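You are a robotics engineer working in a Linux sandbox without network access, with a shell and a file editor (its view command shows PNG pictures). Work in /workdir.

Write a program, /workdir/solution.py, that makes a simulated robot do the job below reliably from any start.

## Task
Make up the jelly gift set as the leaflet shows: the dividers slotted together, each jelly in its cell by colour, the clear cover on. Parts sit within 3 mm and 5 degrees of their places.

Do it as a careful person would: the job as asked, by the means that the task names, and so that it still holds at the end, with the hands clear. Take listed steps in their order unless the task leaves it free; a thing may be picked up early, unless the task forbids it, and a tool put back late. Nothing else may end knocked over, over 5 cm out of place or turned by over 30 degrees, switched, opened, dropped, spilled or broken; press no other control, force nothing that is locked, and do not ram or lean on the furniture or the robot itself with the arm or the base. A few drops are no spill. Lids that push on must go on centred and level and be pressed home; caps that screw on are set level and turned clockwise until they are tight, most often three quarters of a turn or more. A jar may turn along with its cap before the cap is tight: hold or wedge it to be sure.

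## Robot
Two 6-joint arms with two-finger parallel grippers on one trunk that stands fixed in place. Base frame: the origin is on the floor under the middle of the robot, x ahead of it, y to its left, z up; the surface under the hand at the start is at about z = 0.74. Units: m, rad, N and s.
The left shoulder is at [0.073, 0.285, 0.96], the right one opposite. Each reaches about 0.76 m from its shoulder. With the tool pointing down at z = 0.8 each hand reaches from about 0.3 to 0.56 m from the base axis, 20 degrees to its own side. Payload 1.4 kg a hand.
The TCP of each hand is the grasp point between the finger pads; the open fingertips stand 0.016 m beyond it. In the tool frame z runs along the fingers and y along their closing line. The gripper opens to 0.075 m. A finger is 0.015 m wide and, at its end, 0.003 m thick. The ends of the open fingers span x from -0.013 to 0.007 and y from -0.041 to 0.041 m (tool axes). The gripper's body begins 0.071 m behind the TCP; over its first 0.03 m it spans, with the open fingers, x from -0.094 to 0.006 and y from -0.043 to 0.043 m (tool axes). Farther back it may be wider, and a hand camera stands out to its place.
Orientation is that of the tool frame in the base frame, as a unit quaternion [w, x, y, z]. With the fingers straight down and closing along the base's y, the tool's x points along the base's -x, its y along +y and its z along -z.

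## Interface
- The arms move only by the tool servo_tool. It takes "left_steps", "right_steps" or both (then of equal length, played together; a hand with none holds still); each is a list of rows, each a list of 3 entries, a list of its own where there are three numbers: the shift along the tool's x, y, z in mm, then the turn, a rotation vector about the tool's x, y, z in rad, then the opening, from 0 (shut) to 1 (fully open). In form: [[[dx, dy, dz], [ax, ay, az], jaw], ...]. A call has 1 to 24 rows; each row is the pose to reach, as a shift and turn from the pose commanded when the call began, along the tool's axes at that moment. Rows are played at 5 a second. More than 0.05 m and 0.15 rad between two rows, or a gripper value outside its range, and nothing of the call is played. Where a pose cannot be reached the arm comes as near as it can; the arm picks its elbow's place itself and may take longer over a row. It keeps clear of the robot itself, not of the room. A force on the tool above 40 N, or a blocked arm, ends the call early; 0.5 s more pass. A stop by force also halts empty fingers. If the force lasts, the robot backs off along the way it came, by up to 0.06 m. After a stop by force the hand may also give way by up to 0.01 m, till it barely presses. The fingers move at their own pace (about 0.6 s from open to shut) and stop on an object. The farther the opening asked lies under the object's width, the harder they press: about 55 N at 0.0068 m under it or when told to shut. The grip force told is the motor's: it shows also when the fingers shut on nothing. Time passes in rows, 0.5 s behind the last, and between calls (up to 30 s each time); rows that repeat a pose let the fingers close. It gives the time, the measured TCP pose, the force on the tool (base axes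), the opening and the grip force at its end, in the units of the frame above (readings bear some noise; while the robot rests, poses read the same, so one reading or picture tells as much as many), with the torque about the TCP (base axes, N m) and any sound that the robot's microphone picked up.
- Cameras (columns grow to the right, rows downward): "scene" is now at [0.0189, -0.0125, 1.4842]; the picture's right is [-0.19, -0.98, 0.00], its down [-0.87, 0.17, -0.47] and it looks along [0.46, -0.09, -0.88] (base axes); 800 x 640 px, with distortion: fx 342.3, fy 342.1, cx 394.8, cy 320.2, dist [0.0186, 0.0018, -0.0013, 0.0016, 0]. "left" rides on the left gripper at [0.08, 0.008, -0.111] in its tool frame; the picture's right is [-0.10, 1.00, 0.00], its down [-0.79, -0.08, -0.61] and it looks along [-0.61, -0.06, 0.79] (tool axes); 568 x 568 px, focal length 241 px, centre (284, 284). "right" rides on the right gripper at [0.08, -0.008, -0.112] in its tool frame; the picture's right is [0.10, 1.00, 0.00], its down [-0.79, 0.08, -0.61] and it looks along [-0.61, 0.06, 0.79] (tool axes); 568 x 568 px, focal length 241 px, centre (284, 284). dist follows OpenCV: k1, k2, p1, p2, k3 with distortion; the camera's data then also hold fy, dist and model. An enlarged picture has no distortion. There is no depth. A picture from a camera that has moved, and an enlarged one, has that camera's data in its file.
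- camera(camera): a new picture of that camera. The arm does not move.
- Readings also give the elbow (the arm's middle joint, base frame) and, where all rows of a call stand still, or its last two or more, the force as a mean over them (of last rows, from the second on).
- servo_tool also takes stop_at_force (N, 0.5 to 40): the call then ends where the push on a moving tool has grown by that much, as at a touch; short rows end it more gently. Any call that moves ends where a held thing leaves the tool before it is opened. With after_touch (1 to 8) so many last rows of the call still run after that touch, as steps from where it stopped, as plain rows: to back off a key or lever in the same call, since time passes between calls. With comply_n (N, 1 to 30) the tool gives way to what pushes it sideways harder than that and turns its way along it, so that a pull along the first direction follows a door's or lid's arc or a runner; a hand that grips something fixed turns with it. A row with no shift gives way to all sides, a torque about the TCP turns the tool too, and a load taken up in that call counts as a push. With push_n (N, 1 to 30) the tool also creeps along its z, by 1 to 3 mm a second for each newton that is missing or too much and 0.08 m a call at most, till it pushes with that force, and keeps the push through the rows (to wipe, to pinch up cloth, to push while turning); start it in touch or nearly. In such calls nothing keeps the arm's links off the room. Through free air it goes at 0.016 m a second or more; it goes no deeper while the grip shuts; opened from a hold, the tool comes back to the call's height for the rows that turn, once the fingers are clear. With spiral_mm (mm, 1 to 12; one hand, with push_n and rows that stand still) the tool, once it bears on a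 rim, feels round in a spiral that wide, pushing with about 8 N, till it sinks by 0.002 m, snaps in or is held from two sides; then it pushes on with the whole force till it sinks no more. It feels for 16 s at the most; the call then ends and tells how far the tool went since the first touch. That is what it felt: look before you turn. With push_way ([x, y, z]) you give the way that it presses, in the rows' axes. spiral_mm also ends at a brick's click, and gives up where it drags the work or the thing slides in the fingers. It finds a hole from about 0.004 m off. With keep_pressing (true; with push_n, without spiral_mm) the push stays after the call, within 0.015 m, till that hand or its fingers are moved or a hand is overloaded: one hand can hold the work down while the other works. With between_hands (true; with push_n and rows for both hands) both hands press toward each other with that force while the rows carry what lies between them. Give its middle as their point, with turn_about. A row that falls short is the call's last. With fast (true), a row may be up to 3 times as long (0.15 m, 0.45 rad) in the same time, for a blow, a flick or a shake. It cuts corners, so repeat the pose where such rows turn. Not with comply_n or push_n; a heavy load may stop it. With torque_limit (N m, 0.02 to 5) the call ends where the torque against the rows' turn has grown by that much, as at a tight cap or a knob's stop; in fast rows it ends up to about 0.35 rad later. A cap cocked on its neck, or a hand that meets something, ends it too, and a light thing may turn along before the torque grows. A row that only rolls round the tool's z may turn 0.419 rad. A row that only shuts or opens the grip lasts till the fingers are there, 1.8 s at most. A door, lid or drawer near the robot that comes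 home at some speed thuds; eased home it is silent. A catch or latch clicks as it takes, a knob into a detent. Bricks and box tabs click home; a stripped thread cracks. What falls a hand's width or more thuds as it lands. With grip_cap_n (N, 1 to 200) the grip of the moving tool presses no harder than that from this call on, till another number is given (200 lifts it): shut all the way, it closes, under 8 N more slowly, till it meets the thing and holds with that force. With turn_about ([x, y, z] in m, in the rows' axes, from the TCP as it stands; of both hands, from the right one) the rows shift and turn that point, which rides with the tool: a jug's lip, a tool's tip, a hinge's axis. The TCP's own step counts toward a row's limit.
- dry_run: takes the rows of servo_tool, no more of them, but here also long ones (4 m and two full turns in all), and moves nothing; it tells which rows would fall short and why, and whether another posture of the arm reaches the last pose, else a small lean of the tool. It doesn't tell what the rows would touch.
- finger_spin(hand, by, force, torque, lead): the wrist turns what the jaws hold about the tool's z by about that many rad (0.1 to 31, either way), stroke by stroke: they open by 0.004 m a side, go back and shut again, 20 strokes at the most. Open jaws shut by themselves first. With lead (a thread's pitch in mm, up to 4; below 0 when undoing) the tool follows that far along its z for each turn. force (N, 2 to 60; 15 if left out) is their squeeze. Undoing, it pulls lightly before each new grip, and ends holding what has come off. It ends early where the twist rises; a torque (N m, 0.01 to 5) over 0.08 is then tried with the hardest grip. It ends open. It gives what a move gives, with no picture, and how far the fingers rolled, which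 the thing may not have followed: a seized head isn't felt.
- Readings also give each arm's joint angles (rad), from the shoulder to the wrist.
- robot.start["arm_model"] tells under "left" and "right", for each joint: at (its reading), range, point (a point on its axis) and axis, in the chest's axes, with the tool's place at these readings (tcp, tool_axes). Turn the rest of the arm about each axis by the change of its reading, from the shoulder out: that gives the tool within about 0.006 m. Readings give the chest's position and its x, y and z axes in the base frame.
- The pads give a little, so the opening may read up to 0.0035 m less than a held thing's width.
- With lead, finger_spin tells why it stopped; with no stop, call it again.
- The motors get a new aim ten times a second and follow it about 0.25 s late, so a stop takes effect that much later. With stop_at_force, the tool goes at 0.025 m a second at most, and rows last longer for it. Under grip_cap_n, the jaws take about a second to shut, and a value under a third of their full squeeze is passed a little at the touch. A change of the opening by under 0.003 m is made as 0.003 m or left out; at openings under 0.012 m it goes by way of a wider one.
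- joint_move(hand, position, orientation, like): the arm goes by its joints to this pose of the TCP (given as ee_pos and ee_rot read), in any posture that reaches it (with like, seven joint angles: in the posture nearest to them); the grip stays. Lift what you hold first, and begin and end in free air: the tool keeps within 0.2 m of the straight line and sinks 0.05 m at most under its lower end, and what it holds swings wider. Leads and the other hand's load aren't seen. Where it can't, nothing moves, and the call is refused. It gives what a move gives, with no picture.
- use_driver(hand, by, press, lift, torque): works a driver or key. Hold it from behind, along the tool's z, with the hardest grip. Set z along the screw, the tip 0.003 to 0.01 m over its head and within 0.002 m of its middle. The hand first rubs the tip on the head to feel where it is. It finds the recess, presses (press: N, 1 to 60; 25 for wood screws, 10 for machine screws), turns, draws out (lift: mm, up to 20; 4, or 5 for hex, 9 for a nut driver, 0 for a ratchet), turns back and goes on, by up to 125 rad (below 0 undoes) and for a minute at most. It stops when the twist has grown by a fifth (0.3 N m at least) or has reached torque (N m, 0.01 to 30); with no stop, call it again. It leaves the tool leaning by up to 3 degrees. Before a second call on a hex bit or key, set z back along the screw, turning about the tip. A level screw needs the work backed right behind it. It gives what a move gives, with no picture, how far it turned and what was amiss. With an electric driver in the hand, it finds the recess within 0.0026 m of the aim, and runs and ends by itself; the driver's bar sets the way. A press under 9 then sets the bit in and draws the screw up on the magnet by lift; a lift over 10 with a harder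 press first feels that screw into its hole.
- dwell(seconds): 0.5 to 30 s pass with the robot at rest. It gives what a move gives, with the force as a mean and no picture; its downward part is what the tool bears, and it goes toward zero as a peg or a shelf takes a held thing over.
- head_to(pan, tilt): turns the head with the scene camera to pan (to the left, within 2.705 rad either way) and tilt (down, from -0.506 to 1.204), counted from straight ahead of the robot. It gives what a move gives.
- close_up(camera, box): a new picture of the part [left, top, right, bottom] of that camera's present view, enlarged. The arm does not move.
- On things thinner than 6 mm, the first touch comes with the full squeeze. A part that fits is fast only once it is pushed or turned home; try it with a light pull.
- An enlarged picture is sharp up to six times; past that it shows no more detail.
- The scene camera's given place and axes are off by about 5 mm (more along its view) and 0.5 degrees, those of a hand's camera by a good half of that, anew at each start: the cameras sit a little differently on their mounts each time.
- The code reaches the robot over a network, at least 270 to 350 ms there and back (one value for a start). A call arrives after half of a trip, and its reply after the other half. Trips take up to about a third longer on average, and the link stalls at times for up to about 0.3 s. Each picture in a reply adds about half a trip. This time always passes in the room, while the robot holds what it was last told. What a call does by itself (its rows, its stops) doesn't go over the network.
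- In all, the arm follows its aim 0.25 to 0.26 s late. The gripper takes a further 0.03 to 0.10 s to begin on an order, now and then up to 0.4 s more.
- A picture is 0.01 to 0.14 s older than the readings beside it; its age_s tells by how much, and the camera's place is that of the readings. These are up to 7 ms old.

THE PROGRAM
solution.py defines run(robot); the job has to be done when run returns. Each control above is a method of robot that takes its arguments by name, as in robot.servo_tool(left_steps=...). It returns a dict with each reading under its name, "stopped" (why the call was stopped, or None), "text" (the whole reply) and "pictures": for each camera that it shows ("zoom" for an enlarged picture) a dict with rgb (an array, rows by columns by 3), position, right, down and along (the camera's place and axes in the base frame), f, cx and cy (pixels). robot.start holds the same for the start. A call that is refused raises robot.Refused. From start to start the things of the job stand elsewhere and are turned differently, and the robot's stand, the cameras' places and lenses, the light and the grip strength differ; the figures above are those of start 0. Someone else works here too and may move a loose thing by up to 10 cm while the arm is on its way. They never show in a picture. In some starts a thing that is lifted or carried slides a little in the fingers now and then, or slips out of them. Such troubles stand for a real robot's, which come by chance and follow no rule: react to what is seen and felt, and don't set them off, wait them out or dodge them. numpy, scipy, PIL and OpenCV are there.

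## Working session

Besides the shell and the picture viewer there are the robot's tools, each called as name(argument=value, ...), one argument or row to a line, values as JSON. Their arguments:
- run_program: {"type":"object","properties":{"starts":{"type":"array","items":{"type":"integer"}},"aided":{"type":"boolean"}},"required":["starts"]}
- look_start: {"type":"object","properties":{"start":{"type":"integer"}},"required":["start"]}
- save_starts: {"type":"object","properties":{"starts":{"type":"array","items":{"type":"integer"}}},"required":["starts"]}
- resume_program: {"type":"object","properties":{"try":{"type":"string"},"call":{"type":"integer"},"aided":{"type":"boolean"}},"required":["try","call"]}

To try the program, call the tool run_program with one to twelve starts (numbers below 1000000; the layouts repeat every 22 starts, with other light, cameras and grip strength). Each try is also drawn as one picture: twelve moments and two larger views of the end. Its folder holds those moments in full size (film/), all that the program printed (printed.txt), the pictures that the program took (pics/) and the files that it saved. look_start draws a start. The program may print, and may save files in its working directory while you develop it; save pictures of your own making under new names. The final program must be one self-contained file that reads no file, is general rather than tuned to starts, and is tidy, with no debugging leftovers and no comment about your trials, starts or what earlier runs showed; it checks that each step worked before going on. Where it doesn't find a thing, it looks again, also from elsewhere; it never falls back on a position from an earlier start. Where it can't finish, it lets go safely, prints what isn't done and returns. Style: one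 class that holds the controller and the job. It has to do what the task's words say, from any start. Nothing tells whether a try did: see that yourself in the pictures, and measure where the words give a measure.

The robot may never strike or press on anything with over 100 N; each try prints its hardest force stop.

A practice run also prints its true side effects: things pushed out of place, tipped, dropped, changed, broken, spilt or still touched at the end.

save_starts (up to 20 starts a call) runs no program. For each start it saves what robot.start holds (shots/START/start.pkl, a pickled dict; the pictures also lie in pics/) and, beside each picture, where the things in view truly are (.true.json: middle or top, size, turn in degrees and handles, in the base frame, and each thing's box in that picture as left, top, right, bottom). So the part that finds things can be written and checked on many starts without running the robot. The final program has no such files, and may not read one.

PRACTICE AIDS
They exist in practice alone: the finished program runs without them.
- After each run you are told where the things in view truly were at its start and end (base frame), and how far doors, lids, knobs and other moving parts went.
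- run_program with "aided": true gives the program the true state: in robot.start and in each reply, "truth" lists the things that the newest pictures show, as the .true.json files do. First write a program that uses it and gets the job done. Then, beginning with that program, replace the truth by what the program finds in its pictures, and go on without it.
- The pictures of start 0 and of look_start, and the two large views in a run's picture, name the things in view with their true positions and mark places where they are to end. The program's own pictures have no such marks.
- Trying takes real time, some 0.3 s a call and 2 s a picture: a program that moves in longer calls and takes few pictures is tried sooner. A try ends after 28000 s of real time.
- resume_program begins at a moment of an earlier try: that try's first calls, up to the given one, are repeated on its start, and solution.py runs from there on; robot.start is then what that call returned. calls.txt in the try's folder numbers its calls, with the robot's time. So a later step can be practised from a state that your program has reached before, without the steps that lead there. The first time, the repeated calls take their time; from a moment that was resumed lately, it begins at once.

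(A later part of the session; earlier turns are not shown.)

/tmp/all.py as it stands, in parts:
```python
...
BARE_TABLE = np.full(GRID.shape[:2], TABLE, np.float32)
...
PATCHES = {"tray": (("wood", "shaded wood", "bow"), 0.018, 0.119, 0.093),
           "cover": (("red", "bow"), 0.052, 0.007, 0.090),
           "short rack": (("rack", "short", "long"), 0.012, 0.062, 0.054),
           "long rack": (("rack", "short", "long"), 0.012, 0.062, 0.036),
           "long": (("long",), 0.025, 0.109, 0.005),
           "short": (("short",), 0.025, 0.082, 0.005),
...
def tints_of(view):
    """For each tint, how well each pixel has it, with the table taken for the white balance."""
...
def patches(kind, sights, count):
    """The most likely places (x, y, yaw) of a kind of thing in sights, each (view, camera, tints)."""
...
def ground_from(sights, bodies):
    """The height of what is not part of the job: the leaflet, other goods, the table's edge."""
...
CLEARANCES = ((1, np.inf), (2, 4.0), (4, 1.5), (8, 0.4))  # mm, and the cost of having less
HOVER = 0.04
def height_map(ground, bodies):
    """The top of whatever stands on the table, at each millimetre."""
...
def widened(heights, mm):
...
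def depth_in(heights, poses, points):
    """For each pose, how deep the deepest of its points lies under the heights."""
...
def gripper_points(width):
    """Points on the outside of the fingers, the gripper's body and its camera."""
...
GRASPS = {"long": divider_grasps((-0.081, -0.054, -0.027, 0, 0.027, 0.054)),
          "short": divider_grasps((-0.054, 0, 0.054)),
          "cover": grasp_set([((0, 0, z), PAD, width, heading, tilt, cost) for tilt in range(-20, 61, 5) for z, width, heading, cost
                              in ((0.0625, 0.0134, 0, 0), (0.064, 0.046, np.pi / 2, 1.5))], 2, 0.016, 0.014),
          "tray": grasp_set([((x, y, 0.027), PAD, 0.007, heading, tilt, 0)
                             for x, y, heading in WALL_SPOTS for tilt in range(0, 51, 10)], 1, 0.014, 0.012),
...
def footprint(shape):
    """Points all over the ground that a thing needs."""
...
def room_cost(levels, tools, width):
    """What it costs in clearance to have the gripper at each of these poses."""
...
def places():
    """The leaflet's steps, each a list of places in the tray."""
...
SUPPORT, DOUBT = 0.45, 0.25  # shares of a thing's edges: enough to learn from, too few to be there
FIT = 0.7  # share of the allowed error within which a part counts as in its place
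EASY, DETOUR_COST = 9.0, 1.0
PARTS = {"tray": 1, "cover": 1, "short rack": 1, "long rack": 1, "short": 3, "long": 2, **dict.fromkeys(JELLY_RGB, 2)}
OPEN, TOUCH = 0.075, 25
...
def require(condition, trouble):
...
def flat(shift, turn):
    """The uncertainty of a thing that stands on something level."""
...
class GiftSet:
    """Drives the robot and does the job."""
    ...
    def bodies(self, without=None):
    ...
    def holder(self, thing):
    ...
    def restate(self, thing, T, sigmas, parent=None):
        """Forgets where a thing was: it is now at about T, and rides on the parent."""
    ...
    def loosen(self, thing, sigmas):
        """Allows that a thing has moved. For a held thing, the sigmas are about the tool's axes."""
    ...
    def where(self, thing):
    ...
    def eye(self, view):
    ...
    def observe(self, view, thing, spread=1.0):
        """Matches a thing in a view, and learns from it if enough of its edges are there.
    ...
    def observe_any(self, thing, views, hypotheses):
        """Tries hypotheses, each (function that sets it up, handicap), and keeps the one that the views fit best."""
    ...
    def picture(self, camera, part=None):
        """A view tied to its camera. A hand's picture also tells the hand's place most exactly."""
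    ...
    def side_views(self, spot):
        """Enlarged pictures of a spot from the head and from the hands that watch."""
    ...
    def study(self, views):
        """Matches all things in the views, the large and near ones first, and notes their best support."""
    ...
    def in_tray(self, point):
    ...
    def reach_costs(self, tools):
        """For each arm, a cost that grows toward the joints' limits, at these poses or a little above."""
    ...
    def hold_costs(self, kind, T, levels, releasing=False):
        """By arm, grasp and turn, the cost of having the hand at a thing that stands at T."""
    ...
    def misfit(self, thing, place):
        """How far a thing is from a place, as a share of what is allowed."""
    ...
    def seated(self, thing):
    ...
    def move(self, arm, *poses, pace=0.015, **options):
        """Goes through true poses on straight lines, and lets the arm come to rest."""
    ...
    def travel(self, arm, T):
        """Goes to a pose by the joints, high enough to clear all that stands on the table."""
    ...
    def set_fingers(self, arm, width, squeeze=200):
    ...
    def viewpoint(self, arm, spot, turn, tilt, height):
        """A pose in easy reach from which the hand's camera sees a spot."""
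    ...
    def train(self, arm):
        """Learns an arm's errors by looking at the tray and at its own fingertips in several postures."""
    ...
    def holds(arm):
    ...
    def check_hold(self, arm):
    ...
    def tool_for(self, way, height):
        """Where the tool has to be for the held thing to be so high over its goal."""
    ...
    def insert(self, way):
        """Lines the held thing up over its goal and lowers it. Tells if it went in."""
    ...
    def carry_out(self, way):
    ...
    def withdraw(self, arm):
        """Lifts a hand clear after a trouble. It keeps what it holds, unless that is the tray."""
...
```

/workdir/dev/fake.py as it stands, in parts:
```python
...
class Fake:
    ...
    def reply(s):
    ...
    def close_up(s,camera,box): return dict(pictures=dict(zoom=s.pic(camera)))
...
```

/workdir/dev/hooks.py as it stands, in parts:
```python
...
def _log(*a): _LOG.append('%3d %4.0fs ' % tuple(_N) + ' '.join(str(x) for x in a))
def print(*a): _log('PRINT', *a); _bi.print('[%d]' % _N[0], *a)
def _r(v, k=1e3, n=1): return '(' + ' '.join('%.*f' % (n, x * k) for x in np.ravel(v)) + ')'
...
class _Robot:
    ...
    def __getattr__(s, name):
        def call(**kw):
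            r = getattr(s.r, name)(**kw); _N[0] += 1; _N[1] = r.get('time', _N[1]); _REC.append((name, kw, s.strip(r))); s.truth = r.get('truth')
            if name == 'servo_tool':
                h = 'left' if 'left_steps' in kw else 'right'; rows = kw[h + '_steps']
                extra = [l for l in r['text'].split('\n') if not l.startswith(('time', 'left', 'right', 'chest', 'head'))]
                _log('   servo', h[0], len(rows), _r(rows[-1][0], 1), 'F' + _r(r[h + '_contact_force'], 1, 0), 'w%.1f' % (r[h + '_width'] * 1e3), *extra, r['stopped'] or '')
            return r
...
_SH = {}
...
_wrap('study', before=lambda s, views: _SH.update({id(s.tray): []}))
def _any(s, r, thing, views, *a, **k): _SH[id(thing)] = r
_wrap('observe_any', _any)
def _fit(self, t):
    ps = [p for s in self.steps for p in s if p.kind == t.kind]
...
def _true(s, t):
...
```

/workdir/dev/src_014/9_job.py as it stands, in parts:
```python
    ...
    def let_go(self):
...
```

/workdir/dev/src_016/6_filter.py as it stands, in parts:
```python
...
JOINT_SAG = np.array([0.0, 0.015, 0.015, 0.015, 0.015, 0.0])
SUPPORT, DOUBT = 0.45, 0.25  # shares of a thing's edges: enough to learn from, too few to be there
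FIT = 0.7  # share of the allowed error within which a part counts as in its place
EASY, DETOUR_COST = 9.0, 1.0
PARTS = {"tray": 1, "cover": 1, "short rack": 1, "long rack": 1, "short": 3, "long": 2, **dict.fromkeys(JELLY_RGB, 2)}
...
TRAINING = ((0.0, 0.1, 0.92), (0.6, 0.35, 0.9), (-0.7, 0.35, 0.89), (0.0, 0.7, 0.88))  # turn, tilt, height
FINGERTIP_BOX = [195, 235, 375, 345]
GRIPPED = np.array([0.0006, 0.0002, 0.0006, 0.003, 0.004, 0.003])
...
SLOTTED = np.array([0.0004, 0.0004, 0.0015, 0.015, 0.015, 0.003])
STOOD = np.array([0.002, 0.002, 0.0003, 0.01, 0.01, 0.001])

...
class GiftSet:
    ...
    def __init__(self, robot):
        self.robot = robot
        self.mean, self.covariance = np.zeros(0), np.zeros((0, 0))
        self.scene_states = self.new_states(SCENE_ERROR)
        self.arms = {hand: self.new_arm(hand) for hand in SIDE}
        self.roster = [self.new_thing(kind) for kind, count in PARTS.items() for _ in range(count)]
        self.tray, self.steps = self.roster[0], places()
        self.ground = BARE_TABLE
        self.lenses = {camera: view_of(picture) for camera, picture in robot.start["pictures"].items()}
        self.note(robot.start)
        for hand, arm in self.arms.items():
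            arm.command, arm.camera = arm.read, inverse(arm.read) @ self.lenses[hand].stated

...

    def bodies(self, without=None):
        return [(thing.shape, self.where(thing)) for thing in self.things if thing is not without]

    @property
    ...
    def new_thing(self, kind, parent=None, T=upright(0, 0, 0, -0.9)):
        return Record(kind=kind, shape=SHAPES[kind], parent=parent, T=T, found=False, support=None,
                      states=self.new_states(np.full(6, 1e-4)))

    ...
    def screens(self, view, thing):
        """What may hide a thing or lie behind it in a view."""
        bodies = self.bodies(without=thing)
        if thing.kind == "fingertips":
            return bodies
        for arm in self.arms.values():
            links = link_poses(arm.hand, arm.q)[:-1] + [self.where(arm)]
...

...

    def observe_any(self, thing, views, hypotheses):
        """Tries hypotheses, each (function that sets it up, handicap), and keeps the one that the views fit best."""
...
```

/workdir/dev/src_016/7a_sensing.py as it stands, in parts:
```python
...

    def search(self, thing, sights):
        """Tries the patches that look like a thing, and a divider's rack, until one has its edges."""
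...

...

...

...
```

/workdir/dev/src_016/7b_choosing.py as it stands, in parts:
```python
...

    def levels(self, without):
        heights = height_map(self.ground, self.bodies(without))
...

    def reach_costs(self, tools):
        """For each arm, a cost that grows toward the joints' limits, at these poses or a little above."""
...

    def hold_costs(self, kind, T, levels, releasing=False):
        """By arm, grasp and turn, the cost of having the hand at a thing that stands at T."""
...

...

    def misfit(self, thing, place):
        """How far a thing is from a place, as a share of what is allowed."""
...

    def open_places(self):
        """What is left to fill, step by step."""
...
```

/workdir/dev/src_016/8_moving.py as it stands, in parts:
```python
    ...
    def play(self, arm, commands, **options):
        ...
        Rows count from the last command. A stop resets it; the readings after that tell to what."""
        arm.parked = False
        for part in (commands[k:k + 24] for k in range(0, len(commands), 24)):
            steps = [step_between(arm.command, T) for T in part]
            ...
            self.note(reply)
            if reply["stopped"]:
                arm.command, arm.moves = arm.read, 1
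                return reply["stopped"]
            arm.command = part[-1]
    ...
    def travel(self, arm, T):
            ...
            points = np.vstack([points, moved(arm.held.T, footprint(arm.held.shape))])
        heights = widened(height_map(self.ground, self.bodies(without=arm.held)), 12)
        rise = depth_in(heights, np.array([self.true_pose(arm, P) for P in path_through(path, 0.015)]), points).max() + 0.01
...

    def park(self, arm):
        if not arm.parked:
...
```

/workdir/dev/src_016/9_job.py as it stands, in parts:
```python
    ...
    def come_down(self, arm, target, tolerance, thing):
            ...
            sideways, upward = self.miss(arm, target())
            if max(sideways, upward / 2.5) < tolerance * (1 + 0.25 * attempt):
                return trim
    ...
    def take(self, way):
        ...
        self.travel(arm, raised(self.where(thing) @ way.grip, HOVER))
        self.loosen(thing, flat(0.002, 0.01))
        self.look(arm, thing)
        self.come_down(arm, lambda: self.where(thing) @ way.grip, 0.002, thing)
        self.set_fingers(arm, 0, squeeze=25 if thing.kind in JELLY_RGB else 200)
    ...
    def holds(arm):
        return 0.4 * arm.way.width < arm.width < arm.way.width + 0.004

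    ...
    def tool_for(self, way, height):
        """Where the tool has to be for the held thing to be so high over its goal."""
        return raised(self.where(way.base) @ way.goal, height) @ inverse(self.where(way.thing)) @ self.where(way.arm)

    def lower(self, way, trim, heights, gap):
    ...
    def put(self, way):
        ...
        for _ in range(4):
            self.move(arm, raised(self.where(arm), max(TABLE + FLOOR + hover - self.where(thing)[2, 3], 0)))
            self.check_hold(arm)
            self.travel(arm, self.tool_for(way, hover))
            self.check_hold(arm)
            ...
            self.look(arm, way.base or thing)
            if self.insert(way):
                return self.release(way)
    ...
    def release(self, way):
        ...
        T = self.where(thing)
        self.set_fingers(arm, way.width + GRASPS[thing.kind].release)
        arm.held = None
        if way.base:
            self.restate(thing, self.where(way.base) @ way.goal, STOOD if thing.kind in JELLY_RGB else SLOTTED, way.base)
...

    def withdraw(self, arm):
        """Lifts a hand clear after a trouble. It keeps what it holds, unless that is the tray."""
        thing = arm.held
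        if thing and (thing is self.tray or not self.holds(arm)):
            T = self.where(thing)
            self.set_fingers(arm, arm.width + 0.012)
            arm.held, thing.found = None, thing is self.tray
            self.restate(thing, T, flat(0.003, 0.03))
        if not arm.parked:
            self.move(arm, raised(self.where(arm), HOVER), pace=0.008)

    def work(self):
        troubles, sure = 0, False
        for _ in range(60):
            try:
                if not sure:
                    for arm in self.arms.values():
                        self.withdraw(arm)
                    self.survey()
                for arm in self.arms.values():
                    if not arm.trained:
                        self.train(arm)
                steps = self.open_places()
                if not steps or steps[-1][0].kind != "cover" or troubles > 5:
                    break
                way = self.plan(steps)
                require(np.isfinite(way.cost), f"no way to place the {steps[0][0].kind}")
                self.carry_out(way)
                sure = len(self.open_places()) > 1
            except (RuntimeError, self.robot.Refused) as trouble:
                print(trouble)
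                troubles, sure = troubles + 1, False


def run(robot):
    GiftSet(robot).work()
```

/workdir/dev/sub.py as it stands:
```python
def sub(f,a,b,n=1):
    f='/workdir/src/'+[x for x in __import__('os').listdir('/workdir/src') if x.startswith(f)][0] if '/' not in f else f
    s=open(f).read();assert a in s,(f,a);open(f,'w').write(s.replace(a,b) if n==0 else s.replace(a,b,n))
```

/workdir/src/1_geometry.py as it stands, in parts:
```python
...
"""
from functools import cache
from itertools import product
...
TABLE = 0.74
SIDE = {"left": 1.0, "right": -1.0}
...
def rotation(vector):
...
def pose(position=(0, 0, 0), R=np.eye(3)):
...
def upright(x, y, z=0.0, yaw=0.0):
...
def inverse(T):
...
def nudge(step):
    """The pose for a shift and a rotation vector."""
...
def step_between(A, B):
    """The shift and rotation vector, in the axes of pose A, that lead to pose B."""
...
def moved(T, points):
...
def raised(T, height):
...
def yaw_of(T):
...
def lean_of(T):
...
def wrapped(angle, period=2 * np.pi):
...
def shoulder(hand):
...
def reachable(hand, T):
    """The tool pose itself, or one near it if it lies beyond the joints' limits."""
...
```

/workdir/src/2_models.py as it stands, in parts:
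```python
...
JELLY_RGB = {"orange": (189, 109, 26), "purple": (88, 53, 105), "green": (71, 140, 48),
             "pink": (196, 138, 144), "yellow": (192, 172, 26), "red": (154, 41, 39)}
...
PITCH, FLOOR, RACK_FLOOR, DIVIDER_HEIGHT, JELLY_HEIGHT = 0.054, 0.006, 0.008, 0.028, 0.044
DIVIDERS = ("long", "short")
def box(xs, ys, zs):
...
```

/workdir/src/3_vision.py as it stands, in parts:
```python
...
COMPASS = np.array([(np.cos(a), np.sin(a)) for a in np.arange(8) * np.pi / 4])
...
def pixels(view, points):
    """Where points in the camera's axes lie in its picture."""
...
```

View /workdir/v/a.png

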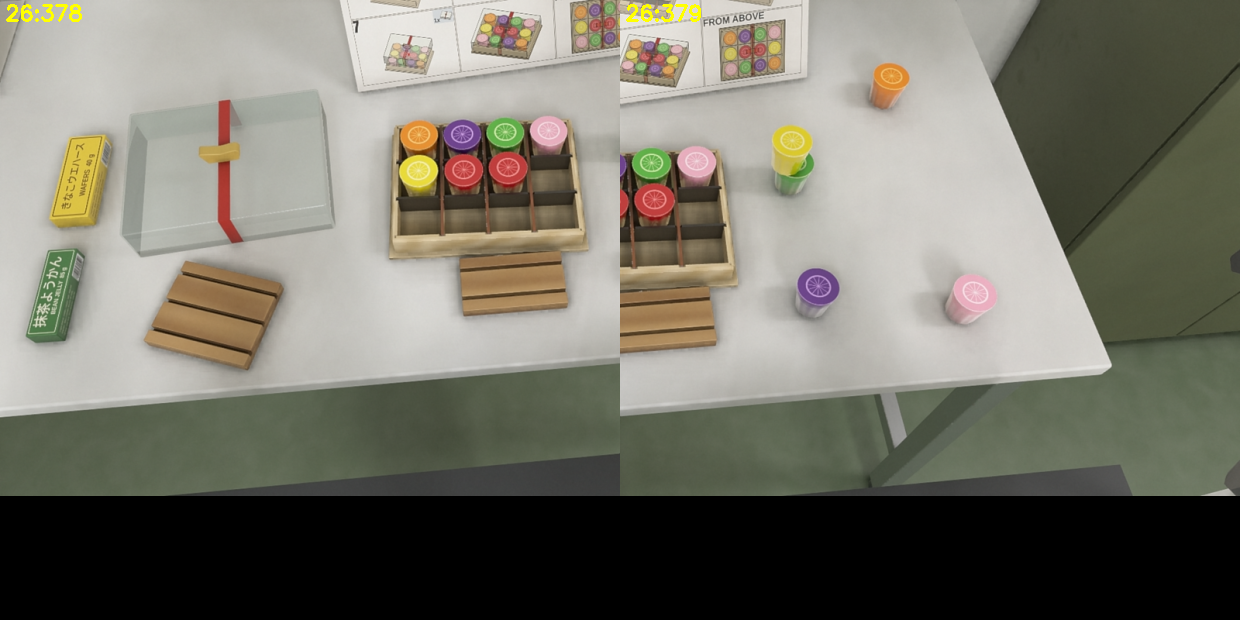

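```bash
cd /workdir && python3 - <<'EOF'
exec(open('dev/sub.py').read())
import re
def between(f,a,b,new):
    f='/workdir/src/'+[x for x in __import__('os').listdir('/workdir/src') if x.startswith(f)][0]
    s=open(f).read();i=s.index(a);j=s.index(b,i) if b else len(s);open(f,'w').write(s[:i]+new+s[j:])

# ---- filter
sub('6','''    def bodies(self, without=None):
        return [(thing.shape, self.where(thing)) for thing in self.things if thing is not without]
''','''    def bodies(self, *without):
        return [(thing.shape, self.where(thing)) for thing in self.things if all(thing is not other for other in without)]
''')
sub('6','self.bodies(without=thing)','self.bodies(thing)')
sub('6','self.ground = BARE_TABLE','self.ground, self.setbacks = BARE_TABLE, []')
sub('6','EASY, DETOUR_COST = 9.0, 1.0','EASY, DETOUR_COST, SETBACK_COST = 9.0, 1.0, 2.0\nROUNDS, TROUBLES = 70, 15')
sub('6','FINGERTIP_BOX =','LOOKOUTS = {"left": ((0.45, 0.3), (0.5, 0.0)), "right": ((0.5, -0.2), (0.45, -0.5))}\nFINGERTIP_BOX =')
sub('6','STOOD = np','''ASTRAY = np.array([0.01, 0.01, 0.01, 0.12, 0.12, 0.01])
TIPPED = [rotation(tilt * np.r_[way, 0]) for tilt, way in product((0.5, 1.0, 1.45), COMPASS)]
STOOD = np''')
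between('6','    def observe_any',None,'''    def observe_any(self, thing, views, hypotheses, orders=3):
        """Tries hypotheses, each (function that sets it up, handicap), and keeps the one that the views fit best."""
        before, outcomes = (self.mean, self.covariance, thing.parent, thing.T), []
        for (set_up, handicap), first in product(hypotheses, range(len(views))[:orders]):
            self.mean, self.covariance, thing.parent, thing.T = before[0].copy(), before[1].copy(), *before[2:]
            set_up()
            shares = [share for view in views[first:] + views[:first] if (share := self.observe(view, thing)) is not None]
            score = sum(shares) - DOUBT * len(shares) - handicap
            outcomes.append((score, shares, self.mean, self.covariance, thing.parent, thing.T))
        _, shares, self.mean, self.covariance, thing.parent, thing.T = max(outcomes, key=lambda outcome: outcome[0])
        return shares
''')
sub('1','from functools import cache','from contextlib import suppress\nfrom functools import cache, partial')

# ---- sensing
between('7a','    def search(',None,'''    def slots(self, kind):
        """The rack for a kind of thing, if it has one, with the pose of each slot in it."""
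        return [(rack, upright(0, 0.036 * (k - (PARTS[kind] - 1) / 2), RACK_FLOOR))
                for rack in self.things if rack.kind == kind + " rack" for k in range(PARTS[kind])]

    def taken(self, thing, T):
        """Whether another thing of its sort is where this one would be at T."""
        shape, sort = thing.shape, thing.kind.split()[-1]
        return any((abs(moved(inverse(self.where(other)) @ T, shape.middle) - shape.middle) < shape.high - shape.middle + 0.01).all()
                   for other in self.things if other is not thing and other.kind.split()[-1] == sort)

    def guesses(self, thing, sights):
        """Where a lost thing may stand: at patches that look like it, a divider also in its rack or the tray."""
        before = self.where(thing)
        likely = [self.where(rack) @ slot for rack, slot in self.slots(thing.kind)]
        likely[:0] = [before] * (thing.kind in DIVIDERS and self.in_tray(before[:3, 3]))
        for x, y, yaw in [*((*T[:2, 3], yaw_of(T)) for T in likely), *patches(thing.kind, sights, 5)]:
            height = FLOOR if self.in_tray((x, y, TABLE)) else RACK_FLOOR * (thing.kind in DIVIDERS)
            yield upright(x, y, TABLE + height, yaw_of(before) + wrapped(yaw - yaw_of(before), np.pi))

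    def confirm(self, thing, T, eye, standing):
        """Checks a find from the sides. What an eye has seen at T may also lie on something, or be tipped over."""
        views, parent = self.side_views(T[:3, 3]), thing.parent
        shares = self.observe_any(thing, views, [(lambda: None, 0)]) if standing else []
        if len(views) == 1 or (shares and min(shares) >= SUPPORT):
            return standing
        ray, middle = T[:3, 3] + (0, 0, PATCHES[thing.kind][1]) - eye, pose(thing.shape.middle)
        poses = [pose(ray * level / ray[2]) @ T @ middle @ pose(R=R) @ inverse(middle)
                 for level in (0, 0.022, 0.044) for R in [np.eye(3)] + TIPPED * (thing.kind in JELLY_RGB)]
        hypotheses = [(partial(self.restate, thing, other, ASTRAY, parent), 0.2) for other in poses]
        shares = self.observe_any(thing, views, [(lambda: None, 0)] * standing + hypotheses, orders=1)
        return sum(share >= SUPPORT for share in shares) >= 2

    def search(self, thing, sights, astray):
        """Tries the places where a thing may be, until one has its edges. Only one that is astray needn't stand."""
        for T in self.guesses(thing, sights):
            if self.taken(thing, T):
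                continue
            self.restate(thing, T, flat(0.1, 1e-3 if thing.kind in JELLY_RGB else 0.7), self.tray if self.in_tray(T[:3, 3]) else None)
            view, camera, _ = min(sights, key=lambda sight: abs(pixels(sight[0], moved(inverse(sight[1]), T[:3, 3])) / sight[0].size - 0.5).max())
            standing = (self.observe(view, thing, spread=0.05) or 0) >= SUPPORT and not self.taken(thing, self.where(thing))
            if thing.home is not None and (standing or astray):
                standing = self.confirm(thing, T, camera[:3, 3], standing) and not self.taken(thing, self.where(thing))
            if standing:
                thing.found, thing.home = True, self.where(thing)
                return

    def take_stock(self, views, checking):
        """Searches for what is lost; when checking, first finds out if each loose thing is where it was."""
        tints = [tints_of(view) for view in views]
        closed = self.closed()
        for thing in self.roster:
            fixed = self.holder(thing) or (self.seated(thing) and thing.kind != "cover" and (closed or thing.kind in DIVIDERS))
            if checking and thing.found and not fixed:
                self.loosen(thing, flat(0.001, 0.005))
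                shares = [share for view in views if (share := self.observe(view, thing)) is not None]
                thing.found = max(shares, default=1) > DOUBT
            for astray in (False, True):
                if not thing.found and (not astray or thing.home is not None):
                    self.search(thing, [(view, self.eye(view), tint) for view, tint in zip(views, tints)], astray)
        return [(view, self.eye(view), tint) for view, tint in zip(views, tints)]

    def survey(self):
        """Takes stock with the arms out of the way. For a part that the head doesn't see, the hands go looking."""
        for arm in self.arms.values():
            self.park(arm)
        views = [self.close_up("scene", box((0.2, 0.82), ys, (TABLE + 0.02,))) for ys in ((-0.15, 0.47), (-0.64, -0.05))]
        self.ground = ground_from(self.take_stock(views, checking=True), self.bodies())
        for arm in self.arms.values():
            for spot in LOOKOUTS[arm.hand]:
                if not arm.held and any(not thing.found for thing in self.roster if thing.kind in GRASPS):
                    self.travel(arm, self.viewpoint(arm, np.array(spot), 0, 0.6, 0.95))
                    view = self.picture(arm.hand)
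                    self.study([view])
                    self.take_stock([view], checking=False)
            self.park(arm)
        require(self.tray.found, "the tray is not to be seen")
''')
sub('6','found=False, support=None,','found=False, support=None, home=None,')

# ---- choosing
between('7b','    def levels(','    def reach_costs','''    def levels(self, *without):
        heights = height_map(self.ground, self.bodies(*without))
        return [widened(heights, mm) for mm, _ in CLEARANCES]

''')
between('7b','    def hold_costs','    def misfit','''    def hold_costs(self, grasps, T, levels, releasing=False):
        """By arm, grasp and turn, the cost of having the hand at a thing that stands at T."""
        tools = T @ grasps.turns @ grasps.tools[:, None]
        costs = self.reach_costs(tools)
        for width in set(grasps.widths):
            chosen = np.isfinite(costs).any(0) & (grasps.widths == width)[:, None]
            costs[:, chosen] += room_cost(levels, tools[chosen], width + (grasps.release if releasing else grasps.opening))
        for setback in self.setbacks:
            near = np.linalg.norm(tools[..., :2, 3] - setback[:2, 3], axis=-1) < 0.025
            costs += SETBACK_COST * near * ((tools[..., :3, :3] * setback[:3, :3]).sum((-2, -1)) > 2.9)
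        return costs

    def picks(self, thing, levels):
        """The grasps of a thing and their costs. One that is held has only the grasp that it lies in."""
        grasps, arm = GRASPS[thing.kind], self.holder(thing)
        if not arm:
            return grasps, self.hold_costs(grasps, self.where(thing), levels)
        grip = inverse(self.where(thing)) @ self.where(arm)
        costs = np.full((2, 1, len(grasps.turns)), np.inf)
        costs[list(SIDE).index(arm.hand), 0, 0] = 0
        return Record(**vars(grasps) | dict(tools=grip[None], widths=np.array([arm.way.width]), costs=0)), costs

    def transfer(self, thing, grasps, picks, goal, base, levels):
        """The cheapest way to take a thing to a goal, which is given relative to a base."""
        puts = self.hold_costs(grasps, self.where(base) @ goal, levels, releasing=True)
        total = grasps.costs + picks.min(2) + puts.min(2)
        best = side, grasp = np.unravel_index(total.argmin(), total.shape)
        before, after = grasps.turns[picks[best].argmin()], grasps.turns[puts[best].argmin()]
        return Record(thing=thing, arm=list(self.arms.values())[side], cost=total[best], width=grasps.widths[grasp],
                      grip=before @ grasps.tools[grasp], goal=goal @ after @ inverse(before), base=base, lowest=-np.inf)

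    def rests(self, thing, levels):
        """Where a thing can be set down, each (base, pose): a divider in its rack, anything else on the table."""
        if thing.kind in DIVIDERS:
            return [(rack, slot) for rack, slot in self.slots(thing.kind) if not self.taken(thing, self.where(rack) @ slot)]
        yaws = (0,) if thing.kind in JELLY_RGB else np.radians(range(0, 180, 15))
        spots = np.array([upright(x, y, TABLE, yaw) for x in np.arange(0.3, 0.63, 0.02)
                          for y in np.arange(-0.5, 0.35, 0.02) for yaw in yaws])
        spots = spots[depth_in(widened(levels[-1], 6), spots, footprint(thing.shape)) < 0.001]
        return [(None, spot) for spot in np.random.default_rng(0).permutation(spots)[:60]]

    def detour(self, thing, place=None):
        """The cheapest way to set a thing down so that it can be grasped anew, and then be taken to a place."""
        levels, fresh = self.levels(thing), GRASPS[thing.kind]
        grasps, picks = self.picks(thing, levels)
        puts = self.hold_costs(fresh, self.where(self.tray) @ place.T, levels, releasing=True).min(2) if place else 0
        ways = [Record(cost=np.inf)]
        for base, rest in self.rests(thing, levels) if np.isfinite(picks.min() + np.min(puts)) else []:
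            ways.append(self.transfer(thing, grasps, picks, rest, base, levels))
            again = self.hold_costs(fresh, self.where(base) @ rest, levels).min(2)
            ways[-1].cost += (fresh.costs + again + puts).min() + DETOUR_COST
        return min(ways, key=lambda way: way.cost)

    def direct(self, thing, place):
        levels = self.levels(thing)
        return self.transfer(thing, *self.picks(thing, levels), place.T, self.tray, levels)

''')
between('7b','    def open_places',None,'''    def closed(self):
        return any(thing.kind == "cover" and self.seated(thing) for thing in self.things)

    def astray(self, thing):
        """Whether a part is neither in its place nor standing where parts wait."""
        T = self.where(thing)
        odd = thing.parent is self.tray or T[2, 3] > TABLE + 0.012 or lean_of(T) > 0.2
        return odd and thing.kind in GRASPS and not self.seated(thing)

    def open_places(self):
        """What is left to fill, step by step."""
        steps = [[place for place in step
                  if not any(thing.kind == place.kind and self.misfit(thing, place) < FIT for thing in self.things)]
                 for step in self.steps]
        return [step for step in steps if step]

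    def next_way(self, step, first):
        """Fills a step from its far end, so that the hand needn't reach over what is already in.

        A thing that has to come first goes to the nearest of its places."""
        tray = self.where(self.tray)
        loose = [first] if first else [thing for thing in self.things if not self.seated(thing)]
        step = sorted(step, key=lambda place: self.misfit(first, place) if first
                      else -np.linalg.norm((tray @ place.T)[:3, 3] - shoulder("right")))
        best = Record(cost=np.inf)
        for way_to, place in product((self.direct, self.detour), step):
            if best.cost >= EASY and (way_to == self.direct or place.kind not in DIVIDERS):
                ways = [way_to(thing, place) for thing in loose if thing.kind == place.kind]
                best = min([best, *ways], key=lambda way: way.cost)
        return best

    def plan(self, steps):
        """What to do next. A part that is held or astray comes first, and is set down if it can't be placed."""
        first = self.load or next(filter(self.astray, self.things), None)
        way = self.next_way(steps[0], first)
        if not self.load and (way.cost >= EASY or len(steps) == len(self.steps)):
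            way = self.better_stand() or way
        if first and np.isinf(way.cost):
            way = self.detour(first)
        require(np.isfinite(way.cost), f"there is no way to place the {(first or steps[0][0]).kind}")
        return way

    def better_stand(self):
        """A way to draw the tray a little, if the places that are left are hard to reach where it is."""
        now = self.where(self.tray)
        levels = self.levels(self.tray, *(thing for thing in self.things if thing.parent is self.tray))
        shifts = [(x, y) for x, y in product(np.arange(-3, 4) * 0.013, repeat=2) if np.hypot(x, y) < 0.042]
        stands = np.array([now] + [pose((x, y, 0)) @ self.tray.home @ upright(0, 0, 0, yaw)
                                   for x, y in shifts for yaw in np.radians(range(-24, 25, 8))])
        steps = np.array([step_between(now, stand) for stand in stands])
        costs = 2 + 20 * np.linalg.norm(steps[:, :2], axis=1) + 2 * abs(steps[:, 5])
        for share in (0.5, 1):
            passed = np.array([now @ nudge(share * step) for step in steps])
            costs[depth_in(levels[1], passed, footprint(self.tray.shape)) > 0.03] = np.inf
        costs[0] = 0
        for place in sum(self.open_places(), []):
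            costs += np.minimum(self.place_costs(place, stands), 40) * (0.3 if place.kind in JELLY_RGB else 1)
        grasps, picks = self.picks(self.tray, self.levels(self.tray))
        for k in np.argsort(costs)[:np.sum(costs < costs[0])]:
            way = self.transfer(self.tray, grasps, picks, stands[k], None, levels)
            if way.cost < EASY:
                return way

    def place_costs(self, place, stands):
        """Roughly what it would cost to fill a place, for each of these poses of the tray."""
        grasps, thinned = GRASPS[place.kind], 3 if place.kind in JELLY_RGB else 1
        tools = stands[:, None, None] @ place.T @ grasps.turns[::thinned] @ grasps.tools[:, None]
        puts = grasps.costs + self.reach_costs(tools).min(3)
        picks = [self.picks(thing, self.levels(thing))[1].min(2)[:, None] for thing in self.things
                 if thing.kind == place.kind not in JELLY_RGB and not self.seated(thing)]
        return np.max([(pick + puts).min((0, 2)) for pick in picks or [0]], axis=0)

''')

# ---- moving
sub('8','''        arm.parked = False
        for part''','''        arm.parked, commands = False, [reachable(arm.hand, T) for T in commands]
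        for part''')
sub('8','''            if reply["stopped"]:
                arm.command, arm.moves = arm.read, 1
                return reply["stopped"]''','''            if reply["stopped"] or "out of reach" in reply["text"]:
                arm.command, arm.moves = arm.read, 1
                return reply["stopped"] or "out of reach"''')
sub('8','self.bodies(without=arm.held)','self.bodies(arm.held)')
sub('8','''    def park(''','''    def let_go(self, arm, width):
        """Opens the fingers, but not so that they wedge themselves between two walls."""
        self.set_fingers(arm, width)
        if arm.width < width - 0.002:
            self.set_fingers(arm, max(arm.width - 0.003, 0.0))
        arm.held = None

    def park(''')

# ---- job
sub('9','if max(sideways, upward / 2.5) < tolerance * (1 + 0.25 * attempt):','if max(sideways / tolerance, upward / 0.003) < 1 + 0.25 * attempt:')
sub('9','return 0.4 * arm.way.width < arm.width < arm.way.width + 0.004','return arm.width > 0.001 and abs(arm.width - arm.way.width) < 0.005')
sub('9','''        return raised(self.where(way.base) @ way.goal, height) @ inverse(self.where(way.thing)) @ self.where(way.arm)
''','''        goal = raised(self.where(way.base) @ way.goal, max(height, way.lowest))
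        return goal @ inverse(self.where(way.thing)) @ self.where(way.arm)

    def check_room(self, way):
        """Finds how low the fingers may go and still open, with the thing as it now lies in them."""
        way.lowest = -np.inf
        points = gripper_points(round(way.width + GRASPS[way.thing.kind].release, 4))
        way.lowest = float(depth_in(self.levels(way.thing)[0], self.tool_for(way, 0)[None], points)[0]) + 0.002
        require(way.lowest < 0.018, f"the {way.thing.kind} lies badly in the fingers")
''')
sub('9','''            self.move(arm, raised(self.where(arm), max(TABLE + FLOOR + hover - self.where(thing)[2, 3], 0)))
            self.check_hold(arm)
''','''            stop = self.move(arm, raised(self.where(arm), max(TABLE + FLOOR + hover - self.where(thing)[2, 3], 0)))
            require(not stop, f"the {thing.kind} doesn't come up: {stop}")
''')
sub('9','''            if self.insert(way):''','''            self.check_room(way)
            if self.insert(way):''')
sub('9','''        self.set_fingers(arm, way.width + GRASPS[thing.kind].release)
        arm.held = None
''','''        self.let_go(arm, way.width + GRASPS[thing.kind].release)
''')
between('9','    def withdraw',None,'''    def withdraw(self, arm):
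        """Lifts a hand clear after a trouble. It keeps what it holds, unless that is the tray."""
        thing = arm.held
        if thing and (thing is self.tray or not self.holds(arm)):
            T = self.where(thing)
            self.let_go(arm, min(arm.width + 0.012, OPEN))
            thing.found = thing is self.tray
            self.restate(thing, T, flat(0.003, 0.03))
        if not arm.parked and self.where(arm)[2, 3] < TABLE + 0.17:
            self.move(arm, raised(self.where(arm), HOVER), pace=0.008)

    def get_ready(self):
        for arm in self.arms.values():
            self.withdraw(arm)
        self.survey()
        for arm in self.arms.values():
            if not arm.trained:
                self.train(arm)

    def finish(self):
        """Sets down what is still held, takes the hands away and tells what isn't done."""
        if self.load:
            with suppress(*self.troubles):
                way = self.detour(self.load)
                require(np.isfinite(way.cost), "there is no free spot")
                self.carry_out(way)
        for arm in self.arms.values():
            with suppress(*self.troubles):
                if arm.held:
                    self.move(arm, raised(self.where(arm), TABLE - self.where(arm.held)[2, 3]), stop_at_force=TOUCH)
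                    self.let_go(arm, min(arm.width + 0.012, OPEN))
                self.withdraw(arm)
                self.park(arm)
        left = [place.kind for step in self.open_places() for place in step]
        print("Not done: " + ", ".join(left) if left else "The gift set is made up.")

    def work(self):
        """Fills place after place. It takes stock at first, after each trouble, before the cover and at the end."""
        sure = False
        for _ in range(ROUNDS):
            try:
                if not sure:
                    self.get_ready()
                if self.closed() or len(self.setbacks) > TROUBLES:
                    break
                self.carry_out(self.plan(self.open_places()))
                sure = len(self.open_places()) > 1
            except self.troubles as trouble:
                print(trouble)
                self.setbacks.append(self.where(min(self.arms.values(), key=lambda arm: arm.parked)))
                sure = False
        self.finish()


def run(robot):
    GiftSet(robot).work()
''')
sub('6','        self.robot = robot\n','        self.robot, self.troubles = robot, (RuntimeError, robot.Refused)\n')
EOF
cat dev/fake.py | head -50; cat dev/build.sh
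```

```text
# kinematic fake robot: catches Python errors; pictures are the survey's, later matches are faked
import pickle,sys,os
exec(compile(open('/workdir/solution.py').read(),'solution.py','exec'))
exec(open('/workdir/dev/util.py').read())
from scipy.spatial.transform import Rotation as Rot
class Fake:
    Refused=KeyError
    def __init__(s,i):
        s.i=i;s.start=pickle.load(open(f'/workdir/shots/{i}/start.pkl','rb'));s.n=0;s.w={h:.075 for h in SIDE};s.t=0
        s.T={h:pose(s.start[h+'_ee_pos'],Rot.from_quat(np.roll(s.start[h+'_ee_rot'],-1)).as_matrix()) for h in SIDE}
    def reply(s):
        r=dict(stopped=None,text='',time=s.t)
        for h,T in s.T.items(): r.update({h+'_ee_pos':T[:3,3],h+'_ee_rot':np.roll(Rot.from_matrix(T[:3,:3]).as_quat(),1),h+'_joint angles':np.insert(joints_for(h,T),2,0),h+'_width':s.w[h],h+'_contact_force':[0,0,0]})
        return r
    def servo_tool(s,left_steps=None,right_steps=None,**k):
        h,rows=('left',left_steps) if left_steps else ('right',right_steps);assert 1<=len(rows)<=24;P=s.T[h]
        for p,a,j in rows:
            T=s.T[h]@nudge(np.r_[np.array(p)/1e3,a]);d=step_between(P,T);assert np.linalg.norm(d[:3])<.05 and np.linalg.norm(d[3:])<.15 and 0<=j<=1 and type(j) is float;P=T
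            if joint_margin(joints_for(h,T))<0: _log('LIMIT',joints_for(h,T).round(2));_bi.print('LIMIT',_N[0],joints_for(h,T).round(2))
        s.T[h]=P;s.w[h]=max(j*.075,WAY[0].width if j==0 else 0);s.t+=.5+.2*len(rows);return s.reply()
    def pic(s,c):
        if c=='scene': s.n+=1;return load(f'/workdir/sv/{s.i}/{"rl"[s.n%2]}.pk')
        p=load(f'/workdir/sv/{s.i}/R1.pk');C=s.T[c]@run.job.arms[c].camera;p.update(position=C[:3,3],right=C[:3,0],down=C[:3,1],along=C[:3,2]);return p
    def close_up(s,camera,box): return dict(pictures=dict(zoom=s.pic(camera)))
    def camera(s,camera): return dict(pictures={camera:s.pic(camera)})
WAY=[None];_wrap('carry_out',before=lambda s,w:WAY.__setitem__(0,w))
_o2=GiftSet.observe
def ob(s,v,t,*a,**k):
    if s.robot.r.n<=2 and not v.arm: return _o2(s,v,t,*a,**k)
    t.sensitivity=np.zeros((1,6));return .9
GiftSet.observe=ob
os.chdir('/tmp')
for i in map(int,sys.argv[1:]): _LOG.clear();run(Fake(i))
#!/bin/bash
# build.sh [final]
cd /workdir; export LC_ALL=C
if [ "$1" = final ]; then cat src/*.py > solution.py; else cat src/*.py dev/hooks.py > solution.py; fi
python3 -c "import ast;ast.parse(open('solution.py').read())" && wc -l solution.py
```

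```bash
cd /workdir && python3 - <<'EOF'
exec(open('dev/sub.py').read())
def between(f,a,b,new):
    f='/workdir/src/'+[x for x in __import__('os').listdir('/workdir/src') if x.startswith(f)][0]
    s=open(f).read();i=s.index(a);j=s.index(b,i) if b else len(s);open(f,'w').write(s[:i]+new+s[j:])
between('7a','    def confirm(','    def take_stock','''    def check_find(self, thing, T, view, standing):
        """Looks at a find from the sides: what a view shows at T may also lie on something, or be tipped over."""
        views, parent = self.side_views(T[:3, 3]) + [view] * bool(view.arm), thing.parent
        hypotheses = [(lambda: None, 0)] * standing
        if len(views) == 1 or (standing and min(self.observe_any(thing, views, hypotheses), default=0) > CLEAR):
            return standing
        ray, middle = T[:3, 3] + (0, 0, PATCHES[thing.kind][1]) - self.eye(view)[:3, 3], pose(thing.shape.middle)
        for level, R in product((0, 0.022, 0.044), [np.eye(3)] + TIPPED * (thing.kind in JELLY_RGB)):
            other = pose(ray * level / ray[2]) @ T @ middle @ pose(R=R) @ inverse(middle)
            hypotheses.append((partial(self.restate, thing, other, ASTRAY, parent), 0.25))
        shares = self.observe_any(thing, views, hypotheses, orders=1)
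        return standing or sum(share > CLEAR for share in shares) >= 2

    def search(self, thing, sights, astray):
        """Tries the places where a thing may be, until one has its edges. One that is astray needn't stand."""
        for T in self.guesses(thing, sights):
            if self.taken(thing, T):
                continue
            anywhere = flat(0.1, 1e-3 if thing.kind in JELLY_RGB else 0.7)
            self.restate(thing, T, anywhere, self.tray if self.in_tray(T[:3, 3]) else None)
            off_centre = [abs(pixels(view, moved(inverse(camera), T[:3, 3])) / view.size - 0.5).max()
                          for view, camera, _ in sights]
            view = sights[np.argmin(off_centre)][0]
            found = bool((self.observe(view, thing, spread=0.05) or 0) >= SUPPORT)
            if thing.handled and (found or astray):
                found = self.check_find(thing, T, view, found)
            if found and not self.taken(thing, self.where(thing)):
                thing.found, thing.home = True, self.where(thing)
                return

''')
sub('7a','''            for astray in (False, True):
                if not thing.found and (not astray or thing.home is not None):
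''','''            for astray in {False, thing.handled}:
                if not thing.found:
''')
sub('7a','for astray in {False, thing.handled}:','for astray in sorted({False, thing.handled}):')
sub('6','support=None, home=None,','handled=False, support=None,')
sub('6','SUPPORT, DOUBT = 0.45, 0.25  # shares of a thing\'s edges: enough to learn from, too few to be there','DOUBT, SUPPORT, CLEAR = 0.25, 0.45, 0.55  # shares of a thing\'s edges: too few, enough to learn from, beyond doubt')
sub('9','''        self.loosen(thing, flat(0.002, 0.01))
''','''        self.loosen(thing, flat(0.002, 0.01))
        thing.handled = thing is not self.tray
''')
h='/workdir/dev/hooks.py'
sub(h,"def _any(s, r, thing, views, *a, **k): _SH[id(thing)] = r","""def _any(s, r, thing, views, *a, **k):
    _SH[id(thing)] = r
    if not s.holder(thing): _log('  find', thing.kind, len(a[0]), [int(x * 100) for x in r], _r(moved(s.where(thing), thing.shape.middle), 1e3, 0), _true(s, thing))""")
sub(h,"if not l.startswith(('time', 'left', 'right', 'chest', 'head'))]","if not l.startswith(('time', 'left', 'right', 'chest', 'head', 'stop')) or 'out of reach' in l]")
sub(h,"def run(robot):","""_PROVOKE = {}
_put = GiftSet.put; _PN = [0]
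def _put2(self, way):
    if way.thing.kind in JELLY_RGB and way.base and not getattr(way.thing, 'provoked', 0):
        way.thing.provoked = 1; _PN[0] += 1; mode = _PROVOKE.get(_PN[0]); arm = way.arm; t = way.thing
        if mode:
            T = self.where(t); G = inverse(T) @ self.where(arm); tray = self.where(self.tray)
            self.move(arm, raised(self.where(arm), 0.06))
            if mode[0] == 'jelly':
                o = min((self.where(x) for x in self.things if x.kind in JELLY_RGB and x is not t and x.parent is None), key=lambda o: np.linalg.norm(o[:3, 3] - T[:3, 3]))
                P = pose(o[:3, 3] + (mode[1], 0, 0.06), T[:3, :3])
            if mode[0] == 'tray': P = raised(tray @ pose((mode[1], mode[2], 0)) @ pose(R=way.goal[:3, :3]), 0.062)
            if mode[0] == 'tilt': P = raised(T, 0.05) @ G @ nudge([0, 0, 0, mode[1], 0, 0]) @ inverse(G)
            self.travel(arm, P @ G); self.set_fingers(arm, OPEN); _log('PROVOKED', mode); self.check_hold(arm)
    return _put(self, way)
GiftSet.put = _put2
def run(robot):""")
EOF
dev/build.sh && time python3 dev/fake.py 0 1
```

```text
1469 solution.py
[5] Traceback (most recent call last):
  File "solution.py", line 1462, in run
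  File "solution.py", line 1359, in work
  File "solution.py", line 1331, in get_ready
  File "solution.py", line 1402, in g
  File "solution.py", line 930, in survey
  File "solution.py", line 922, in take_stock
  File "solution.py", line 895, in search
  File "solution.py", line 875, in guesses
TypeError: can't multiply sequence by non-int of type 'numpy.bool'

calls 5, 12 s, cpu 4 s; found 4; misfits co96.58
[10] Traceback (most recent call last):
  File "solution.py", line 1462, in run
  File "solution.py", line 1359, in work
  File "solution.py", line 1331, in get_ready
  File "solution.py", line 1402, in g
  File "solution.py", line 930, in survey
  File "solution.py", line 922, in take_stock
  File "solution.py", line 895, in search
  File "solution.py", line 875, in guesses
TypeError: can't multiply sequence by non-int of type 'numpy.bool'

calls 10, 12 s, cpu 3 s; found 4; misfits co111.23
real	0m7.015s
user	0m7.009s
sys	0m0.508s
```

```bash
cd /workdir && python3 - <<'EOF'
exec(open('dev/sub.py').read())
sub('7a','''        likely[:0] = [before] * (thing.kind in DIVIDERS and self.in_tray(before[:3, 3]))
''','''        if thing.kind in DIVIDERS and self.in_tray(before[:3, 3]):
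            likely.insert(0, before)
''')
sub('7a','''                thing.found, thing.home = True, self.where(thing)
''','''                thing.found, thing.home = True, self.where(thing)
                thing.may_stray |= thing.kind in JELLY_RGB
''')
for f in ('6','7a','9'): sub(f,'handled','may_stray',0)
EOF
dev/build.sh && time python3 dev/fake.py 0 1
```

```text
1471 solution.py
[422] The gift set is made up.
calls 422, 455 s, cpu 21 s; found 21; misfits co0.00 sh0.00 sh0.00 sh0.00 lo0.00 lo0.00 or0.00 or0.00 pu0.00 pu0.00 gr0.00 gr0.00 pi0.00 pi0.00 ye0.00 ye0.00 re0.00 re0.00
[859] The gift set is made up.
calls 859, 493 s, cpu 23 s; found 21; misfits co0.00 sh0.00 sh0.00 sh0.00 lo0.00 lo0.00 or0.00 or0.00 pu0.00 pu0.00 gr0.00 gr0.00 pi0.00 pi0.00 ye0.00 ye0.00 re0.00 re0.00
real	0m44.756s
user	0m44.364s
sys	0m1.113s
```

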